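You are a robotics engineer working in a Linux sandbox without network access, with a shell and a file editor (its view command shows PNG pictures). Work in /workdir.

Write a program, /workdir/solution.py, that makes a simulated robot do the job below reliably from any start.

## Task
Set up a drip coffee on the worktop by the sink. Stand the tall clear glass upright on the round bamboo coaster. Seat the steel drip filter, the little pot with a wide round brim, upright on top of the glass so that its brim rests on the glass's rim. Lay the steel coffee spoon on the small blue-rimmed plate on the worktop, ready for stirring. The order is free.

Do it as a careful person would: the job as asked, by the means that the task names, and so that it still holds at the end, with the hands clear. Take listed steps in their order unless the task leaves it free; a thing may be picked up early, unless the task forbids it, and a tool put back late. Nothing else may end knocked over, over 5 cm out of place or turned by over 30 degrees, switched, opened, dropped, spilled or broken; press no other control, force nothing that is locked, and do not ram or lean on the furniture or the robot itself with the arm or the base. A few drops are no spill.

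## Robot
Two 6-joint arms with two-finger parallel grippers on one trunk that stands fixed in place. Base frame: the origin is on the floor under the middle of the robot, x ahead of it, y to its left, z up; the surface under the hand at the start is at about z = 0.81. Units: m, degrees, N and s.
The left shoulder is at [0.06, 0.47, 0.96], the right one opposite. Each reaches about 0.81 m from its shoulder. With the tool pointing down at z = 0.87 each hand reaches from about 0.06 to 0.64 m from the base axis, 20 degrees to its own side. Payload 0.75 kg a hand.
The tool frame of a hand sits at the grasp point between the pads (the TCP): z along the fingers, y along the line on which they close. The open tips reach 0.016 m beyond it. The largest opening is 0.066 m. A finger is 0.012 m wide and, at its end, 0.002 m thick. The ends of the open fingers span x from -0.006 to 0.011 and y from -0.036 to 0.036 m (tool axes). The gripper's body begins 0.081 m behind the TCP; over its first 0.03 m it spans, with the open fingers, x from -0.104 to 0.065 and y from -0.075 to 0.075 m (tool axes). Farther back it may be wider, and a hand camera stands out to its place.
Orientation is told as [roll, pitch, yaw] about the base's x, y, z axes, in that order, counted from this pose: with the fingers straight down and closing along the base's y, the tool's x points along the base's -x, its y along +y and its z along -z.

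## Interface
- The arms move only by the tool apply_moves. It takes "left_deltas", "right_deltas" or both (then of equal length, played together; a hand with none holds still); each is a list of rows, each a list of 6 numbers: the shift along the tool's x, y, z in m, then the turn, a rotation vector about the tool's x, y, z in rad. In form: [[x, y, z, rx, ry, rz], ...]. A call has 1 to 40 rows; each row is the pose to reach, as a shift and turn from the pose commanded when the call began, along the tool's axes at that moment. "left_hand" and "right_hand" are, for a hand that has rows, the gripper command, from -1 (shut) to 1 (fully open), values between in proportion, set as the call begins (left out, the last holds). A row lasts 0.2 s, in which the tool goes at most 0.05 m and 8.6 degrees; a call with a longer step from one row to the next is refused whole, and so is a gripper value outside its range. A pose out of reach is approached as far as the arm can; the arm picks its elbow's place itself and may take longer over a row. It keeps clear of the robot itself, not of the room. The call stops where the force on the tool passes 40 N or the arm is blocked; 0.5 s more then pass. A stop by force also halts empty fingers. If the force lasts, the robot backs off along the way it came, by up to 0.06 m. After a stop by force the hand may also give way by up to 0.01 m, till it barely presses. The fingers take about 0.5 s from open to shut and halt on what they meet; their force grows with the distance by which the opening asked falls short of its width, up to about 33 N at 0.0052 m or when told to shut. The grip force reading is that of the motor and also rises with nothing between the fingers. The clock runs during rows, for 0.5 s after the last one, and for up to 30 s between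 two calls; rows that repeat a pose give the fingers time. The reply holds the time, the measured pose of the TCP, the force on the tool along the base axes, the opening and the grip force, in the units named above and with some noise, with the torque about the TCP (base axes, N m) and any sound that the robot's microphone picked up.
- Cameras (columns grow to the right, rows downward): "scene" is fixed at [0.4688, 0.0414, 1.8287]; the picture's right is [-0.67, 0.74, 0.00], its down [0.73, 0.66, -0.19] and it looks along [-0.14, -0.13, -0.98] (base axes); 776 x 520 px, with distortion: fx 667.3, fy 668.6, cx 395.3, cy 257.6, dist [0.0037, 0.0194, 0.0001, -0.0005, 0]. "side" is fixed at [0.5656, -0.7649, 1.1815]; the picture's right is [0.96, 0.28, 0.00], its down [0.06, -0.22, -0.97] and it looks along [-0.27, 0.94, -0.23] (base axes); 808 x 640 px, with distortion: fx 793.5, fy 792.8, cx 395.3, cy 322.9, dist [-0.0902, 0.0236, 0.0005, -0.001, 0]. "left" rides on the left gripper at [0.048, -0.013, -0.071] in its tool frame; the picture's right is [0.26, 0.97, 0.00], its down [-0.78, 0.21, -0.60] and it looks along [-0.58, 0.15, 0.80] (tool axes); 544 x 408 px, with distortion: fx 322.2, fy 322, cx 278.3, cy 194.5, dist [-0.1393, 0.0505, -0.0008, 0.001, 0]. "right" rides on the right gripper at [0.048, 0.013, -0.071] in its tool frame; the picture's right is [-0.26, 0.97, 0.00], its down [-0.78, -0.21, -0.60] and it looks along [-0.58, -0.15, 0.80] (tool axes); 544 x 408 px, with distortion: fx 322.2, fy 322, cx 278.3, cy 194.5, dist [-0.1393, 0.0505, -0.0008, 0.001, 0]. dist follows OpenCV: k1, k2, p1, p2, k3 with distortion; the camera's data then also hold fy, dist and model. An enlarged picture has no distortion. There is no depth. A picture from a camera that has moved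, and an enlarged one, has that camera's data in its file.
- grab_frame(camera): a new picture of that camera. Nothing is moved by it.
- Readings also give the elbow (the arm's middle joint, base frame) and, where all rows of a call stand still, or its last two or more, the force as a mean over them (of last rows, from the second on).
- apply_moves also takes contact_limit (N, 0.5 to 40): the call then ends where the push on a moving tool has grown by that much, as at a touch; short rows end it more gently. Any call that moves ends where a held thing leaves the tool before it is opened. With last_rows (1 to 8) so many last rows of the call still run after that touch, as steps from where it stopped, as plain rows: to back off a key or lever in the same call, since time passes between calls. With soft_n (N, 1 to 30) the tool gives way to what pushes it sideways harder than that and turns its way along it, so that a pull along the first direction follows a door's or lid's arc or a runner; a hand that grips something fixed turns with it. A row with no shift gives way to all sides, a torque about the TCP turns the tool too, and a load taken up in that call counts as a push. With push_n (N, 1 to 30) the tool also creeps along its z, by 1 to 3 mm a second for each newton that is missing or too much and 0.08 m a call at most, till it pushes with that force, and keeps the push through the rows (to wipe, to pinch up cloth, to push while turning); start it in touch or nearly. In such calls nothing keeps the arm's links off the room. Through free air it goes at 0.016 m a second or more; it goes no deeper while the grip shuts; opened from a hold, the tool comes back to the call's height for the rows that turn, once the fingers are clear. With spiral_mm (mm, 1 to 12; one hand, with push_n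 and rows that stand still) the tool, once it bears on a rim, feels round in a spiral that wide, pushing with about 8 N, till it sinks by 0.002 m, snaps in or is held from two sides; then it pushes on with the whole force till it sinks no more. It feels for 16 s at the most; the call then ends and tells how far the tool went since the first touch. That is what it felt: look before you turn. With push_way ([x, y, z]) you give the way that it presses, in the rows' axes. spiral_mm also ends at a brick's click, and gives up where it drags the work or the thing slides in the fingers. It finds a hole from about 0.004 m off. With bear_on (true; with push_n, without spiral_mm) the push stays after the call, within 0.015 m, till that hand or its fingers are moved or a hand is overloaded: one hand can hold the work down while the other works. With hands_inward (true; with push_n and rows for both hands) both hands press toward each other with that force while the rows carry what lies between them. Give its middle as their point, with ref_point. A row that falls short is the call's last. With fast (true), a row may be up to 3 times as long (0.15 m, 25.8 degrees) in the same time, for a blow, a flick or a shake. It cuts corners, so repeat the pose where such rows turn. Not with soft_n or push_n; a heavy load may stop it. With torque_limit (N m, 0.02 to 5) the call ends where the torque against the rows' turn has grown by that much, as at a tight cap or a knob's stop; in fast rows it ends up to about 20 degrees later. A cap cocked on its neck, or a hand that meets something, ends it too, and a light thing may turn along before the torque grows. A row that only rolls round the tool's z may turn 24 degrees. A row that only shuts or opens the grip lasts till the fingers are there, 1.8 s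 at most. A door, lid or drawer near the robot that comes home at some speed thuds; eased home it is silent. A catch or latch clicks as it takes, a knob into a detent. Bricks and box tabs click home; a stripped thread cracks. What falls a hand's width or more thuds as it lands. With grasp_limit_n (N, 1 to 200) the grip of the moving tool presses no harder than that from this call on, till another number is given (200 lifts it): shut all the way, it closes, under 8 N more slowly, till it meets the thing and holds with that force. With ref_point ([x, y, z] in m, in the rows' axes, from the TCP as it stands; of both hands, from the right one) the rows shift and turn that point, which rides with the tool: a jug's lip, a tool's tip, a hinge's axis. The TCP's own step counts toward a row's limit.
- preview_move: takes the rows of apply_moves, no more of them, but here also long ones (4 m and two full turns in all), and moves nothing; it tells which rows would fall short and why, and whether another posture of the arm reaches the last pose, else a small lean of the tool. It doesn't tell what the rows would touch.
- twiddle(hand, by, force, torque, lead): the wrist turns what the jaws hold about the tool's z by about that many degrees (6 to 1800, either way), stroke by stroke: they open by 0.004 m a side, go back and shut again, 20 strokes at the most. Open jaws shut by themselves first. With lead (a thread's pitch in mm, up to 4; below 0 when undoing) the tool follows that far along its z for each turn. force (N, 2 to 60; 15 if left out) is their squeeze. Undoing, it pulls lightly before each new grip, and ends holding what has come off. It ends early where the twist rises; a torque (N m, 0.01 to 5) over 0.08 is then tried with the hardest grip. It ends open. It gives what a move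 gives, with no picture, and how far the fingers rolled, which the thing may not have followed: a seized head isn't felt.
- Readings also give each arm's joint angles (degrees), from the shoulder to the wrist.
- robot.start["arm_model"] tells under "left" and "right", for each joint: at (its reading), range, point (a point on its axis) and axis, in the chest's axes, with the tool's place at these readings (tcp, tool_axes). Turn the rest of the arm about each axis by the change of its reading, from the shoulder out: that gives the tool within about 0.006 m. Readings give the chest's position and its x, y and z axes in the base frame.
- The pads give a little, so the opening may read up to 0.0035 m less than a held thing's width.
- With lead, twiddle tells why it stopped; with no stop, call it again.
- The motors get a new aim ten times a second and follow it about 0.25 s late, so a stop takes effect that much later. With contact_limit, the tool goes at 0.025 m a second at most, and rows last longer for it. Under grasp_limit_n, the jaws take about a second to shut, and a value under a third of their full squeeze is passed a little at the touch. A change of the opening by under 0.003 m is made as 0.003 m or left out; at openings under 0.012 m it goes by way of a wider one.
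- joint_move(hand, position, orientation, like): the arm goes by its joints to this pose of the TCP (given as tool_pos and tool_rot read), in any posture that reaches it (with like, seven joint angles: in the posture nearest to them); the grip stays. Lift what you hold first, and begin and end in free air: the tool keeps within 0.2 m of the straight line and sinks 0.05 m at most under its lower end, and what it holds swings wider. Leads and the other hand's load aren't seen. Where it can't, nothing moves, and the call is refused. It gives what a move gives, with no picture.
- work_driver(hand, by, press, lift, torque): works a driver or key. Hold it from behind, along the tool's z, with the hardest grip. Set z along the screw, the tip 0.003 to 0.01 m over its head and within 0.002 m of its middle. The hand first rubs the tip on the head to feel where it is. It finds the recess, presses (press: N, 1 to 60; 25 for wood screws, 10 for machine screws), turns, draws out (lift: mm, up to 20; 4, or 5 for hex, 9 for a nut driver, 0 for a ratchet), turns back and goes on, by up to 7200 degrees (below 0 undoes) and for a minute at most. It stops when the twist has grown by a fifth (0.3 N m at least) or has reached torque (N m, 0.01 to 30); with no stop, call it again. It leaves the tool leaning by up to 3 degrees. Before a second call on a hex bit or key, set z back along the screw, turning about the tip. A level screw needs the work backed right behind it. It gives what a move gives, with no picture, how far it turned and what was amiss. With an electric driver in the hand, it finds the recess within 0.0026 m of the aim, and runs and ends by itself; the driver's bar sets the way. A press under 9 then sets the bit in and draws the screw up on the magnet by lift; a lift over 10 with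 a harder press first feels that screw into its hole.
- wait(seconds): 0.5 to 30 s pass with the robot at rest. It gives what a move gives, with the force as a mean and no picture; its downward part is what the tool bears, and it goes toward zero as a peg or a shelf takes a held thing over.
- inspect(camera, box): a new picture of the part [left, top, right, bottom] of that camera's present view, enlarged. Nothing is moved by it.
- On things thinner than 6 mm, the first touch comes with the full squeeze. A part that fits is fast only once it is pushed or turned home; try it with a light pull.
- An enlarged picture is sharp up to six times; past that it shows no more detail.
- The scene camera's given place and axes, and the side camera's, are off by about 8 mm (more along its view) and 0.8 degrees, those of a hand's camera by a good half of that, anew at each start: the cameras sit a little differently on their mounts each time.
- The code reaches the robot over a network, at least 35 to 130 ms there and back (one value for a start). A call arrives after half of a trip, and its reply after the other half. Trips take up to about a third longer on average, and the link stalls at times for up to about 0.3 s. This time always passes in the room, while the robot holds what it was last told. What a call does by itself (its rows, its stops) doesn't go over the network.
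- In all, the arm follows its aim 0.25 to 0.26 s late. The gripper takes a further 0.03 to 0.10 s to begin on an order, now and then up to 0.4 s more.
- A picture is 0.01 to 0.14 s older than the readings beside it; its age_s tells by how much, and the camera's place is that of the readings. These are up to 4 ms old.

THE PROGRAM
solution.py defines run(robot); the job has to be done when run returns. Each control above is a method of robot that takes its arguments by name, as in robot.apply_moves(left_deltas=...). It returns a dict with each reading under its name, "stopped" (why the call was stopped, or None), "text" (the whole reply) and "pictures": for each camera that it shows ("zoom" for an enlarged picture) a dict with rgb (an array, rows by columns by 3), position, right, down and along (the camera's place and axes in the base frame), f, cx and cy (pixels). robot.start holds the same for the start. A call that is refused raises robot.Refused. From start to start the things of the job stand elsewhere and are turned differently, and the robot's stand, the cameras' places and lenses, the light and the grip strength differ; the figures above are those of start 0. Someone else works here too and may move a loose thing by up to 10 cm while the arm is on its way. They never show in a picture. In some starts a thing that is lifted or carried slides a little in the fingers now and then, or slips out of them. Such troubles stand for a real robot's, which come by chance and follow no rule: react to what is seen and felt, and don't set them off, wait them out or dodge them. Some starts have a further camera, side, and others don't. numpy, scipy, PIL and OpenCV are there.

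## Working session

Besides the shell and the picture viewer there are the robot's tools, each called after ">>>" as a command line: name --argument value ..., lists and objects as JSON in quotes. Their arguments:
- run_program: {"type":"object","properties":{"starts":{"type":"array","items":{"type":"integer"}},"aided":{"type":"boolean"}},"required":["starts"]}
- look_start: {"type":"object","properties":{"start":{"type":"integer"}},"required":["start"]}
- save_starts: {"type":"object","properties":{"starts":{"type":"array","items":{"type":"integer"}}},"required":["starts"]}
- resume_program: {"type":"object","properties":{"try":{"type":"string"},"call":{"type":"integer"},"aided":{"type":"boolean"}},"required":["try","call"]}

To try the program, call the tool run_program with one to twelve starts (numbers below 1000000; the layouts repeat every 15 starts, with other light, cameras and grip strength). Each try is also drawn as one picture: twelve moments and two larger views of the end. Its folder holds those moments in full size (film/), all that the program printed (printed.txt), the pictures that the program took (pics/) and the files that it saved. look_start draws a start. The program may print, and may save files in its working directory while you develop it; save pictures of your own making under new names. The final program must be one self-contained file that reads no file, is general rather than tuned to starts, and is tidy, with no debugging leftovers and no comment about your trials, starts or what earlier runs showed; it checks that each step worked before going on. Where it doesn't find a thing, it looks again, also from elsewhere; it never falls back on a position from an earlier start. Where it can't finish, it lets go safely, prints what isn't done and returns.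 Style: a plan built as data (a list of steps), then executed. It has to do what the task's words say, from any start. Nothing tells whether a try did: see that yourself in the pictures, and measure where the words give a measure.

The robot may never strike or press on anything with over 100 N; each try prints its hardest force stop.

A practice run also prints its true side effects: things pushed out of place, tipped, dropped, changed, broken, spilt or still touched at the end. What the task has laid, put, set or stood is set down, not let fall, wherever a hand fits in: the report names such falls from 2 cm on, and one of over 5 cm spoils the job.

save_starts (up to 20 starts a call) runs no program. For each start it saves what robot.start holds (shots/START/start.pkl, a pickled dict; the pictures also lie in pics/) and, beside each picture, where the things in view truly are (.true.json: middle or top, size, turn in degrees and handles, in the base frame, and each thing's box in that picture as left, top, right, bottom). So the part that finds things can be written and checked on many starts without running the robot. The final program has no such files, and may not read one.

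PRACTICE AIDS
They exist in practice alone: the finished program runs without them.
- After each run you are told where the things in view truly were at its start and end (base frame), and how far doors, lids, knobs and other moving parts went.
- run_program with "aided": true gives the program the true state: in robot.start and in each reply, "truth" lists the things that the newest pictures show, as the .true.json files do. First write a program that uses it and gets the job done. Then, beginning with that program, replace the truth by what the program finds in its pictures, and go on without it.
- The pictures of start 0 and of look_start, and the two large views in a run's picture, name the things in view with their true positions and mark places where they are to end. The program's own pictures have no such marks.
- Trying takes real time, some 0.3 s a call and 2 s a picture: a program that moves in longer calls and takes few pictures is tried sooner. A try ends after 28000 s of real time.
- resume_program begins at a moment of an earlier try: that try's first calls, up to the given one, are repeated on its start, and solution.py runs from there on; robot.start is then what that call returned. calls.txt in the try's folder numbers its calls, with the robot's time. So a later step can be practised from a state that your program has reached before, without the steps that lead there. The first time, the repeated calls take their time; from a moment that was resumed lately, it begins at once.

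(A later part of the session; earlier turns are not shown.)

```bash
cd /workdir; cat src/build.sh; cat src/p1_vision.py
```

```text
#!/bin/sh
cd /workdir/src; cat p1_vision.py p2_arm.py p3_job.py dev_tail.py > ../solution.py; cp ../solution.py ../dev/sol.py
"""Set up a drip coffee: glass on the coaster, spoon on the plate, filter on the glass.

The scene camera finds the things and maps the grain of the worktop. The hand cameras
find their own true pose on that map, and the pose of what the fingers hold, so that the
errors of the arm's readings drop out. All poses are 4 x 4 matrices; units are m and rad.
"""
import copy
import itertools
from collections import namedtuple

import cv2
import numpy as np
from scipy.optimize import least_squares
from scipy.spatial.transform import Rotation

Step = namedtuple("Step", "thing onto")
PLAN = [Step("glass", "coaster"), Step("spoon", "plate"), Step("filter", "glass")]

TOP = 0.81
AREA = np.array([[0.22, -0.45], [0.78, 0.55]])
DEG = np.pi / 180


class Setback(Exception):
    """A step did not go as planned and has to begin anew."""


# ---------------------------------------------------------------- geometry

def frame(position=(0, 0, 0), turn=(0, 0, 0)):
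    """Pose(s) from position(s) and rotation vector(s)."""
    position, turn = np.broadcast_arrays(np.asarray(position, float), np.asarray(turn, float))
    pose = np.zeros(position.shape[:-1] + (4, 4))
    pose[..., :3, :3] = Rotation.from_rotvec(turn.reshape(-1, 3).copy()).as_matrix().reshape(turn.shape + (3,))
    pose[..., :3, 3] = position
    pose[..., 3, 3] = 1
    return pose


def apply(pose, points):
    return points @ np.swapaxes(pose[..., :3, :3], -1, -2) + pose[..., None, :3, 3]


def turn_of(pose):
    return Rotation.from_matrix(pose[:3, :3]).as_rotvec()


def yaw_of(pose):
    return np.arctan2(pose[1, 0], pose[0, 0])


def lean_of(pose):
    return np.arccos(np.clip(pose[2, 2], -1, 1))


def gap(a, b):
    """Horizontal distance of two poses."""
    return np.linalg.norm(a[:2, 3] - b[:2, 3])


def circle(radius, z, count=48):
    angle = np.linspace(0, 2 * np.pi, count, endpoint=False)
    return np.c_[radius * np.cos(angle), radius * np.sin(angle), np.full(count, z)]


def ring(radius, z, count=48):
    """Points of a level circle, each with its tangent."""
    points = circle(radius, z, count)
    return np.c_[points, -points[:, 1] / radius, points[:, 0] / radius, np.zeros(count)]


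def line(a, b, count):
    """Points of a straight edge, each with its tangent."""
    a, b = np.array(a, float), np.array(b, float)
    return np.c_[np.linspace(a, b, count), np.tile((b - a) / np.linalg.norm(b - a), (count, 1))]


# ---------------------------------------------------------------- shapes

class Round:
    """A turned thing, with its origin in the middle of its foot."""

    def __init__(self, radius, height, rings, wall=None, opaque=False):
        self.radius, self.height, self.rings, self.wall, self.opaque = radius, height, rings, wall, opaque

    def wall_radius(self, z):
        (r0, z0), (r1, z1) = self.wall
        return r0 + (r1 - r0) * (z - z0) / (z1 - z0)

    def outline(self, eye):
        """The edges that a camera at `eye` sees, as points with tangents."""
        edges = np.vstack([ring(*r) for r in self.rings])
        if self.wall is None:
            return edges
        (r0, z0), (r1, z1) = self.wall
        if self.opaque:
            edges = edges[(edges[:, 2] >= z1) | ~self.hides(eye, edges[:, :3])]
        side = self.wall_radius(eye[2]) / max(np.hypot(*eye[:2]), 1e-6)
        if side < 0.9:
            for angle in np.arctan2(eye[1], eye[0]) + np.array([-1, 1]) * np.arccos(side):
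                way = np.array([np.cos(angle), np.sin(angle)])
                edges = np.vstack([edges, line([*r0 * way, z0], [*r1 * way, z1], 18)[2:-1]])
        return edges

    def hides(self, eye, points, margin=0.0):
        """Which points lie behind the wall, seen from `eye`."""
        z = np.linspace(self.wall[0][1], self.wall[1][1], 16)
        share = (z - points[:, 2:]) / (eye[2] - points[:, 2:])
        crossing = points[:, None, :2] + share[..., None] * (eye[:2] - points[:, None, :2])
        return ((np.linalg.norm(crossing, axis=2) < self.wall_radius(z) + margin) & (share > 0)).any(1)


class Spoon:
    """An arched flat handle and an oval bowl; the origin lies under the middle, x runs to the bowl."""

    radius, height = 0.075, 0.01
    handle = np.array([[-0.075, 0.0035, 0.002], [-0.053, 0.0044, 0.006],
                       [0.028, 0.0023, 0.010], [0.044, 0.0022, 0.006]])

    def outline(self, eye):
        bowl = ring(1.0, 0.0, 20) * [0.015, 0.011, 1, 1, 0.73, 1] + [0.06, 0, 0.0055, 0, 0, 0]
        edges = [bowl, line(self.handle[0] * [1, -0.5, 1], self.handle[0] * [1, 0.5, 1], 4)]
        for side in ([1, 1, 1], [1, -1, 1]):
            for a, b, count in zip(self.handle, self.handle[1:], (5, 14, 4)):
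                edges.append(line(a * side, b * side, count))
        return np.vstack(edges)


class Fingers:
    """The two wedge-shaped fingers in the tool frame, at a given opening."""

    tip = np.array([0.003, 0, 0.016])

    def __init__(self, opening):
        self.half = opening / 2

    def corners(self, back, side):
        """Corners of a finger's cross-section `back` behind its tip."""
        inner, outer = self.half + 0.093 * back, self.half + 0.002 + 0.417 * back
        near, far = 0.008 + 0.208 * back, -0.0017 - 0.353 * back
        return np.array([[x, side * y, 0.016 - back] for x in (near, far) for y in (outer, inner)])

    def outline(self, eye):
        edges = []
        for side in (-1, 1):
            tip, root = self.corners(0, side), self.corners(0.028, side)
            edges += [line(tip[0], root[0], 14), line(tip[3], root[3], 14), line(tip[1], tip[3], 8)]
        return np.vstack(edges)


SHAPES = {
    "plate": Round(0.08, 0.023, [(0.0797, 0.022), (0.0775, 0.022), (0.074, 0.021)]),
    "coaster": Round(0.047, 0.006, [(0.0467, 0.005), (0.044, 0.006), (0.0417, 0.006), (0.025, 0.006)]),
    "filter": Round(0.046, 0.066, [(0.0338, 0.066), (0.0318, 0.066), (0.0457, 0.006)],
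                    wall=[(0.030, 0.006), (0.0338, 0.066)], opaque=True),
    "glass": Round(0.0375, 0.115, [(0.0373, 0.1145), (0.0362, 0.115), (0.035, 0.1145)],
                   wall=[(0.027, 0.0), (0.0375, 0.115)]),
    "spoon": Spoon(),
}
SEAT = {"glass": 0.006, "filter": 0.1105, "spoon": 0.018}


# ---------------------------------------------------------------- pictures

def is_wood(rgb):
    r, g, b = np.moveaxis(rgb, -1, 0)
    return (r > 1.15 * g) & (r > 1.2 * b) & (r > 40) & (g - b < 0.6 * (r - b) + 4)


def is_pale(rgb):
    return (rgb.min(-1) > 0.7 * rgb.max(-1)) & (rgb.max(-1) > 90)


def is_yellow(rgb):
    r, g, b = np.moveaxis(rgb, -1, 0)
    return (r > 100) & (g > 0.65 * r) & (g < 1.05 * r) & (g - b > 0.12 * r)


class View:
    """A picture with the pose of its camera."""

    def __init__(self, picture):
        self.rgb = picture["rgb"].astype(np.float32)
        u, _, v = np.linalg.svd(np.array([picture["right"], picture["down"], picture["along"]], float).T)
        self.pose = frame(picture["position"])
        self.pose[:3, :3] = u @ v
        self.focal = np.array([picture["f"], picture.get("fy", picture["f"])], float)
        self.centre = np.array([picture["cx"], picture["cy"]], float)
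        self.dist = np.array(picture.get("dist", np.zeros(5)), float)
        self.clear = np.ones(self.rgb.shape[:2], np.float32)
        self.edge_maps = {}

    def placed(self, pose):
        view = copy.copy(self)
        view.pose = pose
        return view

    def project(self, points):
        local = (points - self.pose[:3, 3]) @ self.pose[:3, :3]
        depth = np.maximum(local[..., 2], np.hypot(local[..., 0], local[..., 1]) / 3 + 1e-6)
        x, y = local[..., 0] / depth, local[..., 1] / depth
        k1, k2, p1, p2, k3 = self.dist
        r2 = x * x + y * y
        gain = 1 + r2 * (k1 + r2 * (k2 + r2 * k3))
        bent = [x * gain + 2 * p1 * x * y + p2 * (r2 + 2 * x * x), y * gain + 2 * p2 * x * y + p1 * (r2 + 2 * y * y)]
        return np.stack(bent, -1) * self.focal + self.centre

    def sample(self, image, points):
        """Values of an image at a 2-D array of points in space; zero outside of it."""
        return cv2.remap(image, self.project(points).astype(np.float32), None, cv2.INTER_LINEAR)

    def cover(self, points, margin=7):
        """Leave out the part of the picture that these points span."""
        hull = cv2.convexHull(np.round(self.project(points)).astype(np.int32))
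        self.clear, self.edge_maps = self.clear.copy(), {}
        cv2.fillConvexPoly(self.clear, hull, 0)
        cv2.polylines(self.clear, [hull], True, 0, margin)

    def edges(self, blur):
        """Per pixel, the direction of the edge (as a doubled angle) times its distinctness."""
        if blur not in self.edge_maps:
            if blur:
                self.edge_maps[blur] = cv2.GaussianBlur(self.edges(0), (0, 0), blur)
            else:
                smooth = cv2.GaussianBlur(self.rgb, (0, 0), 0.8)
                gx, gy = cv2.Sobel(smooth, -1, 1, 0) / 8, cv2.Sobel(smooth, -1, 0, 1) / 8
                power = (gx * gx + gy * gy).sum(2) + 1e-6
                weight = self.clear / (power + 12 * np.sqrt(power))
                self.edge_maps[0] = np.dstack([(gx * gx - gy * gy).sum(2) * weight, (2 * gx * gy).sum(2) * weight])
        return self.edge_maps[blur]

    def eye(self, pose):
        """The camera's place in the frame of a thing."""
        return (np.linalg.inv(pose) @ self.pose)[:3, 3]

    def visible(self, shape, pose):
        """The shape's edges that lie in the clear part of the picture, and their share of all."""
        edges = shape.outline(self.eye(pose))
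        seen = self.sample(self.clear, apply(pose, edges[:, :3])[None])[0] > 0.5
        return edges[seen], seen.mean()

    def agreement(self, edges, poses, blur=0):
        """How well the edges match the picture (-1 to 1) at each of some poses of like direction."""
        points = apply(poses[0], edges[:, :3])
        along = self.project(points + 1e-4 * edges[:, 3:] @ poses[0, :3, :3].T) - self.project(points)
        angle = 2 * np.arctan2(along[:, 1], along[:, 0])
        across = -np.c_[np.cos(angle), np.sin(angle)]
        parts = np.array_split(poses, len(poses) // 8000 + 1)
        return np.concatenate([(self.sample(self.edges(blur), apply(part, edges[:, :3])) * across).sum(2).mean(1)
                               for part in parts])

    def fit(self, shape, pose, spread, pivot=(0, 0, 0), draws=400):
        """The pose near `pose` at which the shape's edges match best, and how well they do.

        `spread` is how far to search: along, then about, the thing's axes at `pivot`.
        """
        random = np.random.default_rng(0)
        base, back = pose @ frame(pivot), frame(-np.asarray(pivot, float))
        mean, cover = np.zeros(6), np.diag(np.square(spread))
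        for _ in range(14):
            steps = np.vstack([mean, random.multivariate_normal(mean, cover, draws, method="eigh")])
            poses = base @ frame(steps[:, :3], steps[:, 3:]) @ back
            edges, share = self.visible(shape, poses[0])
            if share < 0.15:
                return pose, 0.0
            scatter = np.median(self.project(apply(poses[:40], edges[::5, :3])).std(0))
            blur = max(b for b in (0, 1, 2, 4, 8) if b <= scatter / 2.5)
            best = steps[np.argsort(-self.agreement(edges, poses, blur))[:draws // 16]]
            cover = 0.8 * np.cov(best.T) + 0.2 * cover
            mean = best.mean(0)
        pose = base @ frame(mean[:3], mean[3:]) @ back
        return pose, self.agreement(edges, pose[None])[0]

    def fit_standing(self, name, pose, reach):
        """As `fit`, for a thing that stands level at a known height."""
        return self.fit(SHAPES[name], pose, [reach, reach, 0, 0, 0, 12 * reach if name == "spoon" else 0], draws=240)

    def colours(self, pose, radius, z):
        return self.sample(self.rgb, apply(pose, circle(radius, z))[None])[0]


def grid(cell, z=TOP):
    """Points over the working area, rows along x and columns along y."""
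    x, y = np.meshgrid(*(np.arange(low, high - 1e-9, cell) for low, high in AREA.T), indexing="ij")
    return np.dstack([x, y, np.full_like(x, z)])


def likeness(view, name, pose):
    """How well the colours at a pose suit the thing, from 0 to 1."""
    if name == "coaster":
        return is_yellow(view.colours(pose, 0.038, 0.006)).mean()
    if name == "plate":
        band, inside = view.colours(pose, 0.0757, 0.0215), view.colours(pose, 0.064, 0.015)
        blueness = np.diff(band[:, [0, 2]]) - np.diff(inside[:, [0, 2]])
        return is_pale(inside).mean() * (blueness > 8).mean()
    if name == "filter":
        brim, inside = view.colours(pose, 0.041, 0.006), view.colours(pose, 0.02, 0.066)
        return min(1, 2 * is_pale(brim).mean()) * min(1, 4 * (inside.max(1) < 150).mean())
    if name == "glass":
        inside, outside = (view.colours(pose, radius, 0.115) for radius in (0.031, 0.043))
        dim = (inside.max(1) < 140) & (inside[:, 1] < inside[:, 0] + 15)
        return min(1, 1.5 * (dim & (inside[:, 0] < outside[:, 0])).mean())
    along = np.linspace([-0.07, 0, 0.005], [0.07, 0, 0.008], 30)
    steel, left, right = (view.sample(view.rgb, apply(pose, along + [0, y, 0])[None])[0] for y in (0, 0.016, -0.016))
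    tint = [(c[:, 1] + 5) / (c[:, 0] + 5) for c in (steel, left, right)]
    return (tint[0] > np.minimum(tint[1], tint[2]) + 0.08).mean()


def candidates(view, name, z, count=8):
    """Rough poses of a thing anywhere in the working area, the likeliest first."""
    shape, places, yaws = SHAPES[name], grid(0.003, z).reshape(-1, 3), [0.0]
    if name == "spoon":
        flat = view.sample(view.rgb, grid(0.001, z + 0.006))
        tint = np.minimum((flat[..., 1] + 5) / (flat[..., 0] + 5), 1)
        ridge = cv2.morphologyEx(cv2.GaussianBlur(tint, (0, 0), 1.2), cv2.MORPH_TOPHAT, np.ones((13, 13)))
        order = np.argsort(-ridge[::2, ::2].ravel())[:900]
        places, yaws = grid(0.002, z).reshape(-1, 3)[order], np.arange(0, 360, 4) * DEG
    found = []
    for yaw in yaws:
        poses = np.tile(frame(turn=(0, 0, yaw)), (len(places) + 1, 1, 1))
        poses[:, :3, 3] = np.vstack([[*AREA.mean(0), z], places])
        edges = shape.outline(None)[::2] if name == "spoon" else ring(*shape.rings[0], 32)
        scores = view.agreement(edges, poses, 1)
        best = np.argsort(-scores)[:max(3, 600 // len(yaws))]
        found += [(scores[i], poses[i]) for i in best]
    kept = []
    for _, pose in sorted(found, key=lambda item: -item[0]):
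        if len(kept) < count and all(gap(pose, other) > 0.012 or pose[:3, 0] @ other[:3, 0] < 0 for other in kept):
            kept.append(pose)
    return kept


def find(view, name, z=TOP):
    """The best pose of a thing in a view from above, with a measure of confidence."""
    results = []
    for rough in candidates(view, name, z):
        pose, score = view.fit_standing(name, rough, 0.003)
        results.append((pose, score * likeness(view, name, pose)))
    return max(results, key=lambda result: result[1])


class Grain:
    """A map of the worktop's wood grain, on which a hand camera finds its own pose."""

    CELL, PATCH = 0.001, 14

    def __init__(self):
        self.points = grid(self.CELL)
        self.map = np.zeros(self.points.shape[:2], np.float32)

    def pattern(self, view):
        """The view's fine grain, laid flat, and where it shows wood."""
        flat = view.sample(view.rgb, self.points)
        wood = is_wood(cv2.GaussianBlur(flat, (0, 0), 1)) & (view.sample(view.clear, self.points) > 0.99)
        wood = cv2.erode(wood.astype(np.float32), np.ones((5, 5)))

        def smooth(image, across, along):
            weight = cv2.GaussianBlur(wood, (0, 0), sigmaX=across, sigmaY=along) + 1e-4
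            return cv2.GaussianBlur(image * wood, (0, 0), sigmaX=across, sigmaY=along) / weight

        grey = flat @ np.array([0.5, 0.4, 0.1], np.float32)
        detail = smooth(grey, 0.8, 0.8) - smooth(grey, 3, 3)
        detail -= 0.8 * smooth(detail, 0.3, 5)
        return np.clip(detail / np.sqrt(smooth(detail * detail, 6, 6) + 0.05), -2, 2) * wood, wood

    def learn(self, view):
        pattern, wood = self.pattern(view)
        self.map = np.where(wood > 0, pattern, self.map)

    def matches(self, view, search):
        """Points where patches of the view seem to lie, and where the map has them."""
        pattern, wood = self.pattern(view)
        half, (rows, columns) = self.PATCH, pattern.shape
        pairs = []
        for i, j in itertools.product(range(half, rows - half, half), range(half, columns - half, half)):
            window = np.s_[i - half:i + half + 1, j - half:j + half + 1]
            if wood[window].mean() < 0.7:
                continue
            top, left = max(0, i - half - search), max(0, j - half - search)
            region = self.map[top:i + half + search + 1, left:j + half + search + 1]
            match = cv2.matchTemplate(region, pattern[window], cv2.TM_CCORR)
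            _, peak, _, (b, a) = cv2.minMaxLoc(match)
            inside = 0 < a < match.shape[0] - 1 and 0 < b < match.shape[1] - 1
            if inside and peak > 0.25 * np.square(pattern[window]).sum():
                fine = [(p - r) / (2 * (p - 2 * q + r) - 1e-9) for p, q, r in (match[a - 1:a + 2, b], match[a, b - 1:b + 2])]
                pairs.append([self.points[i, j], self.points[top + a + half, left + b + half] + self.CELL * np.r_[fine, 0]])
        return np.array(pairs).reshape(-1, 2, 3)

    def locate(self, view):
        """The view at its true pose, or None where it shows too little known wood."""
        for search, tolerance in ((45, 0.008), (6, 0.004)):
            pairs = self.matches(view, search)
            if len(pairs) < 15:
                return None
            seen, mapped = apply(np.linalg.inv(view.pose), pairs[:, 0]), pairs[:, 1].copy()
            rays = seen[:, :2] / seen[:, 2:]
            found, _, _, agreeing = cv2.solvePnPRansac(mapped, rays, np.eye(3), None, iterationsCount=1500,
                                                       reprojectionError=tolerance, flags=cv2.SOLVEPNP_AP3P)
            if not found or len(agreeing) < 12:
                return None
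            rays, mapped = rays[agreeing[:, 0]], mapped[agreeing[:, 0]]

            def misfit(step):
                local = apply(np.linalg.inv(view.pose @ frame(step[:3], step[3:])), mapped)
                return (local[:, :2] / local[:, 2:] - rays).ravel()

            step = least_squares(misfit, np.zeros(6), loss="soft_l1", f_scale=0.0015, x_scale=0.01).x
            view = view.placed(view.pose @ frame(step[:3], step[3:]))
        return view
```

```bash
cd /workdir; cat src/p2_arm.py
```

```text
# ---------------------------------------------------------------- arms

DOWN = frame(turn=(0, np.pi, 0))
WIDE = 0.066


def about(axis, angles):
    return frame(turn=np.multiply.outer(angles, np.eye(3)["xyz".index(axis)]))


def lifted(pose, height):
    return frame((0, 0, height)) @ pose


def backed(tool, distance):
    return tool @ frame((0, 0, -distance))


def between(a, b, spacing=0.015):
    """Poses along the straight way from a to b, without a."""
    shift, turn = b[:3, 3] - a[:3, 3], turn_of(b @ np.linalg.inv(a))
    count = int(max(np.linalg.norm(shift) / spacing, np.linalg.norm(turn) / 0.1)) + 1
    share = np.arange(1, count + 1)[:, None] / count
    poses = frame(turn=share * turn) @ a
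    poses[:, :3, 3] = a[:3, 3] + share * shift
    return list(poses)


class Arm:
    """One arm: its kinematics, its friction, and how its readings differ from the truth."""

    FRICTION = np.array([0.17, 0.8, 0.45, 0.1, 0.22, 0.15]) * DEG

    def __init__(self, robot, side):
        self.robot, self.side, self.reply = robot, side, robot.start
        model = robot.start["arm_model"][side]
        shoulder, elbow, wrist = np.array(model["point"])[[1, 3, 5]]
        self.shoulder = shoulder + robot.start["chest position"]
        self.upper, self.fore = np.linalg.norm(elbow - shoulder), np.linalg.norm(wrist - elbow)
        self.hand = np.linalg.norm(np.array(model["tcp"]) - wrist)
        self.outward = np.sign(shoulder[1])
        self.shift, self.twist = np.zeros(3), frame()
        self.sag = np.array([0, 1.0, 0.35, 0, 0.15, 0]) * DEG
        self.way = np.zeros(6)
        self.command = self.pose_at(self.joints(self.read()) - self.sag)
        self.mount = np.linalg.inv(self.read()) @ View(robot.start["pictures"][side]).pose
        self.mounted = False
        self.home = frame((0.29, 0.54 * self.outward, 1.09)) @ DOWN

    def read(self):
        turn = Rotation.from_euler("xyz", self.reply[self.side + "_tool_rot"], degrees=True).as_rotvec()
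        return frame(self.reply[self.side + "_tool_pos"], turn) @ DOWN

    def opening(self):
        return self.reply[self.side + "_opening"]

    def tool(self):
        """Where the tool truly is."""
        pose = self.twist @ self.read()
        pose[:3, 3] = self.read()[:3, 3] + self.shift
        return pose

    def as_read(self, poses):
        readings = self.twist.T @ poses
        readings[..., :3, 3] = poses[..., :3, 3] - self.shift
        return readings

    def wrist(self, poses):
        return poses[..., :3, 3] - self.hand * poses[..., :3, 2] - self.shoulder

    def slack(self, poses):
        """How much farther than to these true poses the arm could stretch."""
        return self.upper + self.fore - 0.005 - np.linalg.norm(self.wrist(self.as_read(poses)), axis=-1)

    def joints(self, poses):
        """Joint angles for poses as read; what is out of reach is drawn in level toward the shoulder."""
        x, y, z = np.moveaxis(self.wrist(poses), -1, 0)
        longest = self.upper + self.fore - 0.003
        out = np.minimum(np.hypot(x, y), np.sqrt(np.maximum(longest ** 2 - z * z, 0)))
        elbow = np.arccos(np.clip((out * out + z * z - self.upper ** 2 - self.fore ** 2)
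                                  / (2 * self.upper * self.fore), -1, 1))
        pitch = np.arctan2(out, z) - np.arctan2(self.fore * np.sin(elbow), self.upper + self.fore * np.cos(elbow))
        swing = np.arctan2(y, x)
        rest = np.swapaxes(about("z", swing) @ about("y", pitch + elbow), -1, -2) @ poses
        return np.stack([swing, pitch, elbow, np.arctan2(rest[..., 1, 2], rest[..., 0, 2]),
                         np.arccos(np.clip(rest[..., 2, 2], -1, 1)), np.arctan2(rest[..., 2, 1], -rest[..., 2, 0])], -1)

    def pose_at(self, joints):
        pose = frame(self.shoulder)
        for axis, angle, length in zip("zyyzyz", np.moveaxis(joints, -1, 0), (0, self.upper, self.fore, 0, 0, self.hand)):
            pose = pose @ about(axis, angle) @ frame((0, 0, length))
        return pose

    def strain(self, poses):
        """A cost that grows toward the ends of the arm's reach and of its joints' ranges."""
        slack, joints = self.slack(poses), self.joints(self.as_read(poses)) / DEG
        cost = (np.maximum(0.045 - slack, 0) / 0.028) ** 2 + (np.maximum(slack - 0.36, 0) / 0.04) ** 2
        cost += 0.4 * (joints[..., 3] / 60) ** 2 + 0.3 * (joints[..., 5] / 90) ** 2
        free = (slack > 0) & (np.abs(joints[..., 3]) < 100) & (np.abs(joints[..., 5]) < 165)
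        return np.where(free & (joints[..., 4] > 15) & (joints[..., 4] < 120), cost, np.inf)

    def send(self, commands, **options):
        """Play commanded poses as rows; a stop ends the step."""
        for first in range(0, len(commands), 40):
            part = commands[first:first + 40]
            steps = np.linalg.inv(self.command) @ np.array(part)
            rows = [[*map(float, step[:3, 3]), *map(float, turn_of(step))] for step in steps]
            self.reply = self.robot.apply_moves(**{self.side + "_deltas": rows}, **options)
            self.command = part[-1]
            if self.reply["stopped"]:
                self.way = np.zeros(6)
                self.command = self.pose_at(self.joints(self.read()) - self.sag)
                raise Setback(f"the {self.side} arm stopped: {self.reply['stopped']}")

    def glide(self, poses, pace=0.03, touching=False, opening=None):
        """Go through true poses, leading each joint by its friction; `pace` is the length of a row."""
        knots = self.joints(np.array([self.read(), *self.as_read(np.array(poses))]))
        fine = np.vstack([knots[:1]] + [np.linspace(a, b, 9)[1:] for a, b in zip(knots, knots[1:])])
        shifts = np.linalg.norm(np.diff(self.pose_at(fine)[:, :3, 3], axis=0), axis=1)
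        effort = np.cumsum(np.r_[0, np.maximum(shifts, 0.25 * np.abs(np.diff(fine, axis=0)).max(1))]) / pace
        count = int(1.3 * effort[-1]) + 1
        share = np.arange(1, count + 1) / count
        eased = share - 0.7 * np.sin(2 * np.pi * share) / (2 * np.pi)
        path = np.column_stack([np.interp(eased * effort[-1], effort, column) for column in fine.T])
        commands, reached = [self.command], knots[0]
        for joints in path:
            moving = np.abs(joints - reached) > 0.05 * DEG
            self.way, reached = np.where(moving, np.sign(joints - reached), self.way), np.where(moving, joints, reached)
            commands += between(commands[-1], self.pose_at(joints - self.sag + self.way * self.FRICTION), 0.048)
        options = {} if opening is None else {self.side + "_hand": 2 * opening / WIDE - 1}
        self.send(commands[1:] + commands[-1:], **options)
        if not touching:
            self.sag = self.sag + self.joints(self.read()) - path[-1]

    def go_straight(self, pose, pace=0.015, touching=False):
        self.glide(between(self.tool(), pose), pace, touching)

    def miss(self, pose):
        return np.linalg.norm(self.tool()[:3, 3] - pose[:3, 3])

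    def settle(self, pose, tolerance=0.001):
        """Close in on a true pose in free air."""
        for _ in range(4):
            if self.miss(pose) < tolerance and np.linalg.norm(turn_of(self.tool() @ np.linalg.inv(pose))) < 1.2 * DEG:
                break
            self.go_straight(pose)

    def grip(self, opening):
        self.send([self.command] * 5, **{self.side + "_hand": 2 * opening / WIDE - 1})

    def travel(self, pose, height, opening=None):
        """Go to a pose with the empty hand, by way of a safe height."""
        def raised(low):
            return lifted(low, max(0, height - low[2, 3]))
        self.glide([raised(self.tool()), raised(pose), pose], opening=opening)

    def fit_mount(self, view):
        """Find how the camera sits on the hand from where it sees the fingers."""
        view, fingers = view.placed(self.mount), Fingers(self.opening())
        pose, _ = view.fit(fingers, frame(), [0.004, 0.004, 0.005, 0, 0, 0], draws=1600)
        pose, score = view.fit(fingers, pose, [0.0007, 0.0007, 0.0015, 0, 0, 0.008])
        if score > 0.5 and np.linalg.norm(pose[:3, 3]) < 0.02:
            self.mount, self.mounted = np.linalg.inv(pose) @ self.mount, True

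    def hide_fingers(self, view):
        for side in (-1, 1):
            corners = np.vstack([Fingers(self.opening()).corners(back, side) for back in np.linspace(0, 0.07, 8)])
            view.cover(apply(self.tool(), corners))

    def look(self, grain):
        """A picture of the hand's camera; where it shows the wood, the hand's true pose is updated."""
        view = View(self.robot.grab_frame(camera=self.side)["pictures"][self.side])
        if not self.mounted:
            self.fit_mount(view)
        view = view.placed(self.tool() @ self.mount)
        self.hide_fingers(view)
        located = grain.locate(view)
        if located is not None:
            tool = located.pose @ np.linalg.inv(self.mount)
            shift, twist = tool[:3, 3] - self.read()[:3, 3], turn_of(tool @ np.linalg.inv(self.read()))
            if np.linalg.norm(shift) < 0.06 and np.linalg.norm(twist) < 14 * DEG:
                self.shift, self.twist = shift, frame(turn=twist)
                return located
        return view
```

```bash
cd /workdir; cat src/p3_job.py; cat src/dev_tail.py
```

```text
# ---------------------------------------------------------------- choosing a grasp

BITE = 0.03
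TILTS = np.arange(0, 51, 5) * DEG
YAWS = np.arange(-180, 180, 10) * DEG
Grasp = namedtuple("Grasp", "arm hold pick place")


def holds(name):
    """Ways to hold a thing, as tool poses in its frame, each with a cost.

    The glass and the filter are wider than the jaws and are pinched by their wall.
    """
    shape, to_tool = SHAPES[name], DOWN @ frame(-Fingers.tip)
    for tilt, side in itertools.product(TILTS, (-1, 1)):
        if name == "spoon":
            for x in (0.005, -0.012, -0.03):
                tip = frame((x, 0, 0.0015 + 0.005 * np.sin(tilt)), (0, 0, np.pi * (side < 0)))
                yield tip @ about("y", -tilt) @ to_tool, (tilt / 0.6) ** 2 + 25 * abs(x - 0.005)
        else:
            (r0, z0), (r1, z1) = shape.wall
            z = shape.height - BITE * np.cos(tilt)
            tip = frame((BITE * np.sin(tilt) / 2, -side * (shape.wall_radius(z) - 0.001), z))
            yield tip @ about("x", side * (r1 - r0) / (z1 - z0)) @ about("y", -tilt) @ to_tool, (tilt / 0.45) ** 2


def hand_points():
    """Points on the underside of the hand, in the tool frame."""
    fingers = [Fingers(0.03).corners(back, side) for back in (0.02, 0.04, 0.06, 0.08) for side in (-1, 1)]
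    body = itertools.product((-0.03, 0, 0.03), np.linspace(-0.075, 0.075, 7), (-0.081,))
    cameras = itertools.product((-0.104, -0.08, -0.055, 0.048, 0.065), (-0.03, 0, 0.03), (-0.081,))
    return np.vstack([*fingers, list(body), list(cameras)])


class Relief:
    """How high things stand on the worktop, to keep the hand and its load clear of them."""

    CELL, LOW, TALL, BACK = 0.005, 0.042, 0.25, 0.65

    def __init__(self, view, things, without):
        points, view = grid(self.CELL), copy.copy(view)
        for name, pose in things.items():
            view.cover(apply(pose, SHAPES[name].outline(view.eye(pose))[:, :3]), 9)
        flat, seen = view.sample(view.rgb, points), view.sample(view.clear, points) > 0.5
        self.wood = seen & is_wood(flat)
        self.edge = points[np.argmax(self.wood.mean(1) > 0.25), 0, 0]
        clutter, back = seen & ~self.wood & (points[..., 0] > self.edge + 0.01), points[..., 0] > self.BACK
        height = np.where(back, clutter * self.TALL, (clutter & ~is_pale(flat)) * self.LOW).astype(np.float32)
        self.height = cv2.morphologyEx(height, cv2.MORPH_OPEN, np.ones((3, 3))) + TOP
        for name, pose in things.items():
            if name != without:
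                under = np.linalg.norm(points[..., :2] - pose[:2, 3], axis=2) < SHAPES[name].radius
                self.height[under] = np.maximum(self.height[under], pose[2, 3] + SHAPES[name].height)

    def at(self, image, points):
        cells = np.round((points[..., :2] - AREA[0]) / self.CELL).astype(int)
        return image[np.clip(cells[..., 0], 0, image.shape[0] - 1), np.clip(cells[..., 1], 0, image.shape[1] - 1)]

    def highest(self, points, margin):
        """The highest top within `margin` of each point."""
        size = 2 * int(round(margin / self.CELL)) + 1
        return self.at(cv2.dilate(self.height, cv2.getStructuringElement(cv2.MORPH_ELLIPSE, (size, size))), points)

    def crowding(self, tools):
        """A cost for tool poses that bring the hand near to things."""
        points = apply(tools, hand_points())
        near, close = ((self.highest(points, margin) + margin / 2 - points[..., 2]).max(-1) for margin in (0.03, 0.01))
        return 1.5 * (near > 0) + 12 * (close > 0) + 20 * np.maximum(close, 0)

    def blindness(self, cameras):
        """A cost for camera poses that would see little of the wood."""
        rays = np.array([[x, y, 1] for x in np.linspace(-0.7, 0.7, 7) for y in np.linspace(-0.55, 0.1, 5)])
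        eyes = cameras[..., None, :3, 3]
        rays = apply(cameras, rays) - eyes
        hits = eyes + rays * (eyes[..., 2:] - TOP) / np.maximum(-rays[..., 2:], 0.01)
        useful = self.at(self.wood, hits) & (np.linalg.norm(hits - eyes, axis=-1) < 0.5)
        useful &= ((hits[..., :2] > AREA[0]) & (hits[..., :2] < AREA[1])).all(-1)
        return 6 * np.maximum(0.45 - useful.mean(-1), 0)


def best_turn(arm, hold, poses, relief):
    """Of some poses of a held thing, the one that suits the arm best, and its cost."""
    tools = poses @ hold
    cost = arm.strain(tools) + relief.crowding(tools) + relief.blindness(lifted(tools, 0.025) @ arm.mount)
    cost = np.where(arm.slack(lifted(tools, 0.025)) > 0, cost, np.inf)
    return poses[np.argmin(cost)], cost.min()


def turned(pose):
    return frame(pose[:3, 3]) @ about("z", YAWS)


def choose_grasp(arms, name, pose, goal, relief):
    """The arm and hold that serve both where the thing is and where it is to go."""
    options = []
    for arm, (hold, cost) in itertools.product(arms, holds(name)):
        pick, pick_cost = best_turn(arm, hold, pose[None] if name == "spoon" else turned(pose), relief)
        place, place_cost = best_turn(arm, hold, turned(goal), relief)
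        options.append((cost + pick_cost + place_cost, Grasp(arm, hold, pick, place)))
    cost, grasp = min(options, key=lambda option: option[0])
    if not np.isfinite(cost):
        raise Setback(f"no arm reaches both the {name} and its place")
    return grasp


# ---------------------------------------------------------------- the job

class Job:
    SAFE_HEIGHT = 1.05
    FOUND = {"plate": 0.3, "coaster": 0.2, "filter": 0.3, "glass": 0.15, "spoon": 0.4}

    def __init__(self, robot):
        self.robot = robot
        self.arms = [Arm(robot, side) for side in ("left", "right")]
        for arm in self.arms:
            arm.fit_mount(View(robot.start["pictures"][arm.side]))
        self.scene = View(robot.start["pictures"]["scene"])
        self.grain = Grain()
        self.things = {}

    def enlarged(self, camera, view, name, pose):
        """A new, enlarged picture of the part of a view that shows a thing."""
        pixels = view.project(apply(pose, SHAPES[name].outline(view.eye(pose))[:, :3]))
        size = np.array(view.rgb.shape[1::-1])
        half = np.minimum(np.maximum(0.8 * np.ptp(pixels, axis=0), size / 10), size / 2)
        middle = np.clip((pixels.min(0) + pixels.max(0)) / 2, half, size - half)
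        box = [int(value) for value in (*(middle - half), *(middle + half))]
        return View(self.robot.inspect(camera=camera, box=box)["pictures"]["zoom"]).placed(view.pose)

    def park(self):
        for arm in self.arms:
            if arm.miss(arm.home) > 0.05:
                arm.travel(arm.home, self.SAFE_HEIGHT, opening=WIDE)

    def survey(self):
        self.park()
        self.scene = View(self.robot.grab_frame(camera="scene")["pictures"]["scene"]).placed(self.scene.pose)

    def calibrate(self):
        self.survey()
        errors = []
        for name in ("plate", "coaster"):
            pose, _ = find(self.scene, name)
            pose, score = self.enlarged("scene", self.scene, name, pose).fit(SHAPES[name], pose, [0.003, 0.003, 0.012, 0, 0, 0], draws=1200)
            errors.append(pose[2, 3] - TOP)
        self.scene = self.scene.placed(lifted(self.scene.pose, -np.mean(errors)))
        for name in SHAPES:
            view = copy.copy(self.scene)
            if name == "glass":
                view.cover(apply(self.things["filter"], SHAPES["filter"].outline(view.eye(self.things["filter"]))[:, :3]))
            pose, score = find(view, name)
            self.things[name], score = self.enlarged("scene", self.scene, name, pose).fit_standing(name, pose, 0.002)
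            note("found", name, self.things[name], score)
        self.grain.learn(self.scene)

    def goal(self, step):
        return frame(self.things[step.onto][:3, 3] + [0, 0, SEAT[step.thing]])

    def watch(self, arm, pose):
        """Bring the idle hand to where its camera sees a place from the side."""
        way = pose[:2, 3] - [0.33, 0.7 * arm.outward]
        heading = np.arctan2(way[1], way[0])
        post = frame((*pose[:2, 3], TOP + 0.23), (0, 0, heading)) @ frame((-0.27, 0, 0)) @ about("y", -0.2) @ DOWN
        arm.travel(post, self.SAFE_HEIGHT, opening=WIDE)

    def pick(self, name, grasp):
        arm, pose = grasp.arm, grasp.pick
        clear = 0.012 if name == "spoon" else BITE
        arm.travel(backed(pose @ grasp.hold, clear + 0.05), self.SAFE_HEIGHT, opening=0.034)
        for distance in (clear + 0.015, 0):
            view = arm.look(self.grain)
            pose, score = view.fit_standing(name, pose, 0.003)
            note("pick sees", name, pose, score, view=view, arm=arm)
            if distance:
                arm.settle(backed(pose @ grasp.hold, distance), 0.002)
        if name == "spoon":
            arm.settle(backed(pose @ grasp.hold, 0.004))
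            arm.go_straight(pose @ grasp.hold, 0.006, touching=True)
        else:
            arm.go_straight(pose @ grasp.hold, 0.008)
            arm.settle(pose @ grasp.hold, 0.0015)
        note("at grasp", name, arm.tool() @ np.linalg.inv(grasp.hold), arm.miss(pose @ grasp.hold))
        arm.grip(0)
        note("shut", name, arm.tool() @ np.linalg.inv(grasp.hold), arm.opening())
        arm.go_straight(lifted(arm.tool(), 0.025), 0.008)
        return self.check_hold(name, arm, grasp.hold)

    def check_hold(self, name, arm, hold):
        """The tool's pose in the frame of the held thing, as the hand's camera shows it now."""
        view = arm.look(self.grain)
        pose = arm.tool() @ np.linalg.inv(hold)
        if name == "spoon":
            note("held", name, pose, arm.opening(), view=view, arm=arm)
            return hold
        pose, score = view.fit(SHAPES[name], pose, [0.003, 0.002, 0.003, 0.06, 0.06, 0], hold[:3, 3], draws=800)
        note("held", name, pose, score, view=view, arm=arm)
        return np.linalg.inv(pose) @ arm.tool()

    def perform(self, step):
        name, goal = step.thing, self.goal(step)
        relief = Relief(self.scene, self.things, name)
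        grasp = choose_grasp(self.arms, name, self.things[name], goal, relief)
        arm, other = grasp.arm, self.arms[grasp.arm is self.arms[0]]
        note("grasp " + arm.side, name, grasp.pick, np.round([yaw_of(grasp.pick) / DEG, yaw_of(grasp.place) / DEG, 180 - lean_of(grasp.hold) / DEG, grasp.hold[1, 3], arm.slack(grasp.pick @ grasp.hold), arm.slack(grasp.place @ grasp.hold)], 3))
        hold = self.pick(name, grasp)
        self.watch(other, goal)
        view = other.look(self.grain)
        pose, score = view.fit_standing(step.onto, self.things[step.onto], 0.002)
        note("watch", step.onto, pose, score, view=view, arm=other)
        start, place = arm.tool() @ np.linalg.inv(hold), grasp.place
        way = np.array(between(start, place))[:, :3, 3]
        height = max(relief.highest(way, SHAPES[name].radius + 0.015).max(), goal[2, 3]) + 0.02
        knots = [arm.tool()] + [frame((*p[:2, 3], height), (0, 0, yaw_of(p))) @ hold for p in (start, place)]
        arm.glide([p for a, b in zip(knots, knots[1:]) for p in between(a, b)], 0.018)
        for above in (0.012, 0.003):
            hold = self.check_hold(name, arm, hold)
            arm.settle(lifted(place, above) @ hold)
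            view = other.look(self.grain)
            pose, score = view.fit_standing(step.onto, self.things[step.onto], 0.002)
            note("watch", step.onto, pose, score, view=view, arm=other)
            pose = arm.tool() @ np.linalg.inv(hold)
            note("believed", name, pose, 0)
            view = self.enlarged(other.side, view, name, pose)
            pose, score = view.fit(SHAPES[name], pose, [0.002, 0.002, 0.002, 0.02, 0.02, 0])
            note("watch held", name, pose, score, view=view)
        for depth in (0.001, 0.003, 0.005):
            arm.go_straight(lifted(place, -depth) @ hold, 0.004, touching=True)
            note("down", name, arm.tool() @ np.linalg.inv(hold), depth)
            if arm.miss(lifted(place, -depth) @ hold) > 0.0018:
                break
        arm.grip(0.034)
        arm.go_straight(backed(arm.tool(), 0.06), 0.012)
        self.things[name] = place
        view = other.look(self.grain)
        pose, score = view.fit_standing(name, place, 0.002)
        note("after", name, pose, score, view=view, arm=other)
        self.survey()
        view = self.enlarged("scene", self.scene, name, place)
        self.things[name], score = view.fit_standing(name, place, 0.003)
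        note("scene", name, self.things[name], score, view=view)


def run(robot):
    job = Job(robot)
    job.calibrate()
    for step in PLAN:
        job.perform(step)


# ---- development only
import pickle as _pk, os as _os, time as _time, traceback as _tb
_S = {"log": [], "truth": {}, "n": 0, "clock": 0}
_N = {'tall glass': 'glass', 'bamboo coaster': 'coaster', 'drip coffee filter': 'filter', 'coffee spoon': 'spoon', 'small plate': 'plate'}


class _Spy:
    def __init__(self, robot):
        self._r, self.start, self.Refused = robot, robot.start, robot.Refused
        self._keep("start", {}, robot.start)

    def _keep(self, name, k, r):
        _S["log"].append((name, k, r))
        _S["clock"] = r.get("clock", _S["clock"])
        for t in r.get("truth", []):
            if t["name"] in _N and t["centre"][1] > -0.45:
                _S["truth"][_N[t["name"]]] = (t, len(_S["log"]))
        if r.get("stopped") or "sound" in r.get("text", "") or "heard" in r.get("text", ""):
            print("   !! call", len(_S["log"]) - 1, name, r.get("stopped"), [l for l in r["text"].split("\n") if not l.startswith(("left", "right", "chest", "truth"))])

    def __getattr__(self, name):
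        def call(**k):
            r = getattr(self._r, name)(**k)
            self._keep(name, k, r)
            return r
        return call


def note(what, name, pose, value, view=None, arm=None):
    t, at = _S["truth"].get(name, (None, 0))
    up = pose[:3, 2]
    mid = pose[:3, 3] + up * SHAPES[name].height / 2
    s = f"[{len(_S['log']) - 1:3d} {_S['clock']:5.1f}s] {what:11s} {name:7s} {np.round(mid * 1000, 1)} lean {np.round(up[:2] / DEG, 1)} v={np.round(value, 4)}"
    if t is not None and len(_S["log"]) - at < 1:
        s += f" | -true {np.round((mid - t['centre']) * 1000, 1)} tilt {t['tilt']}"
    if arm is not None:
        s += f" | sh {np.round(arm.shift * 1000, 1)} tw {np.round(turn_of(arm.twist) / DEG, 1)}"
    if view is not None:
        _S["n"] += 1
        im = np.clip(view.rgb[..., ::-1] * (0.6 + 0.4 * view.clear[..., None]), 0, 255).astype(np.uint8).copy()
        for u in view.project(apply(pose, SHAPES[name].outline(view.eye(pose))[:, :3])):
            if np.abs(u).max() < 3000:
                cv2.circle(im, tuple(np.round(u * 8).astype(int)), 8, (0, 255, 255), -1, cv2.LINE_AA, 3)
        _os.makedirs("dbg", exist_ok=True)
        cv2.imwrite(f"dbg/{len(_S['log']) - 1:03d}_{what.replace(' ', '')}_{name}.jpg", im)
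    print(s)


_run = run


def run(robot):
    try:
        _run(_Spy(robot))
    except Exception:
        _tb.print_exc()
        print(_tb.format_exc())
    _pk.dump(_S["log"], open("log.pkl", "wb"))
```

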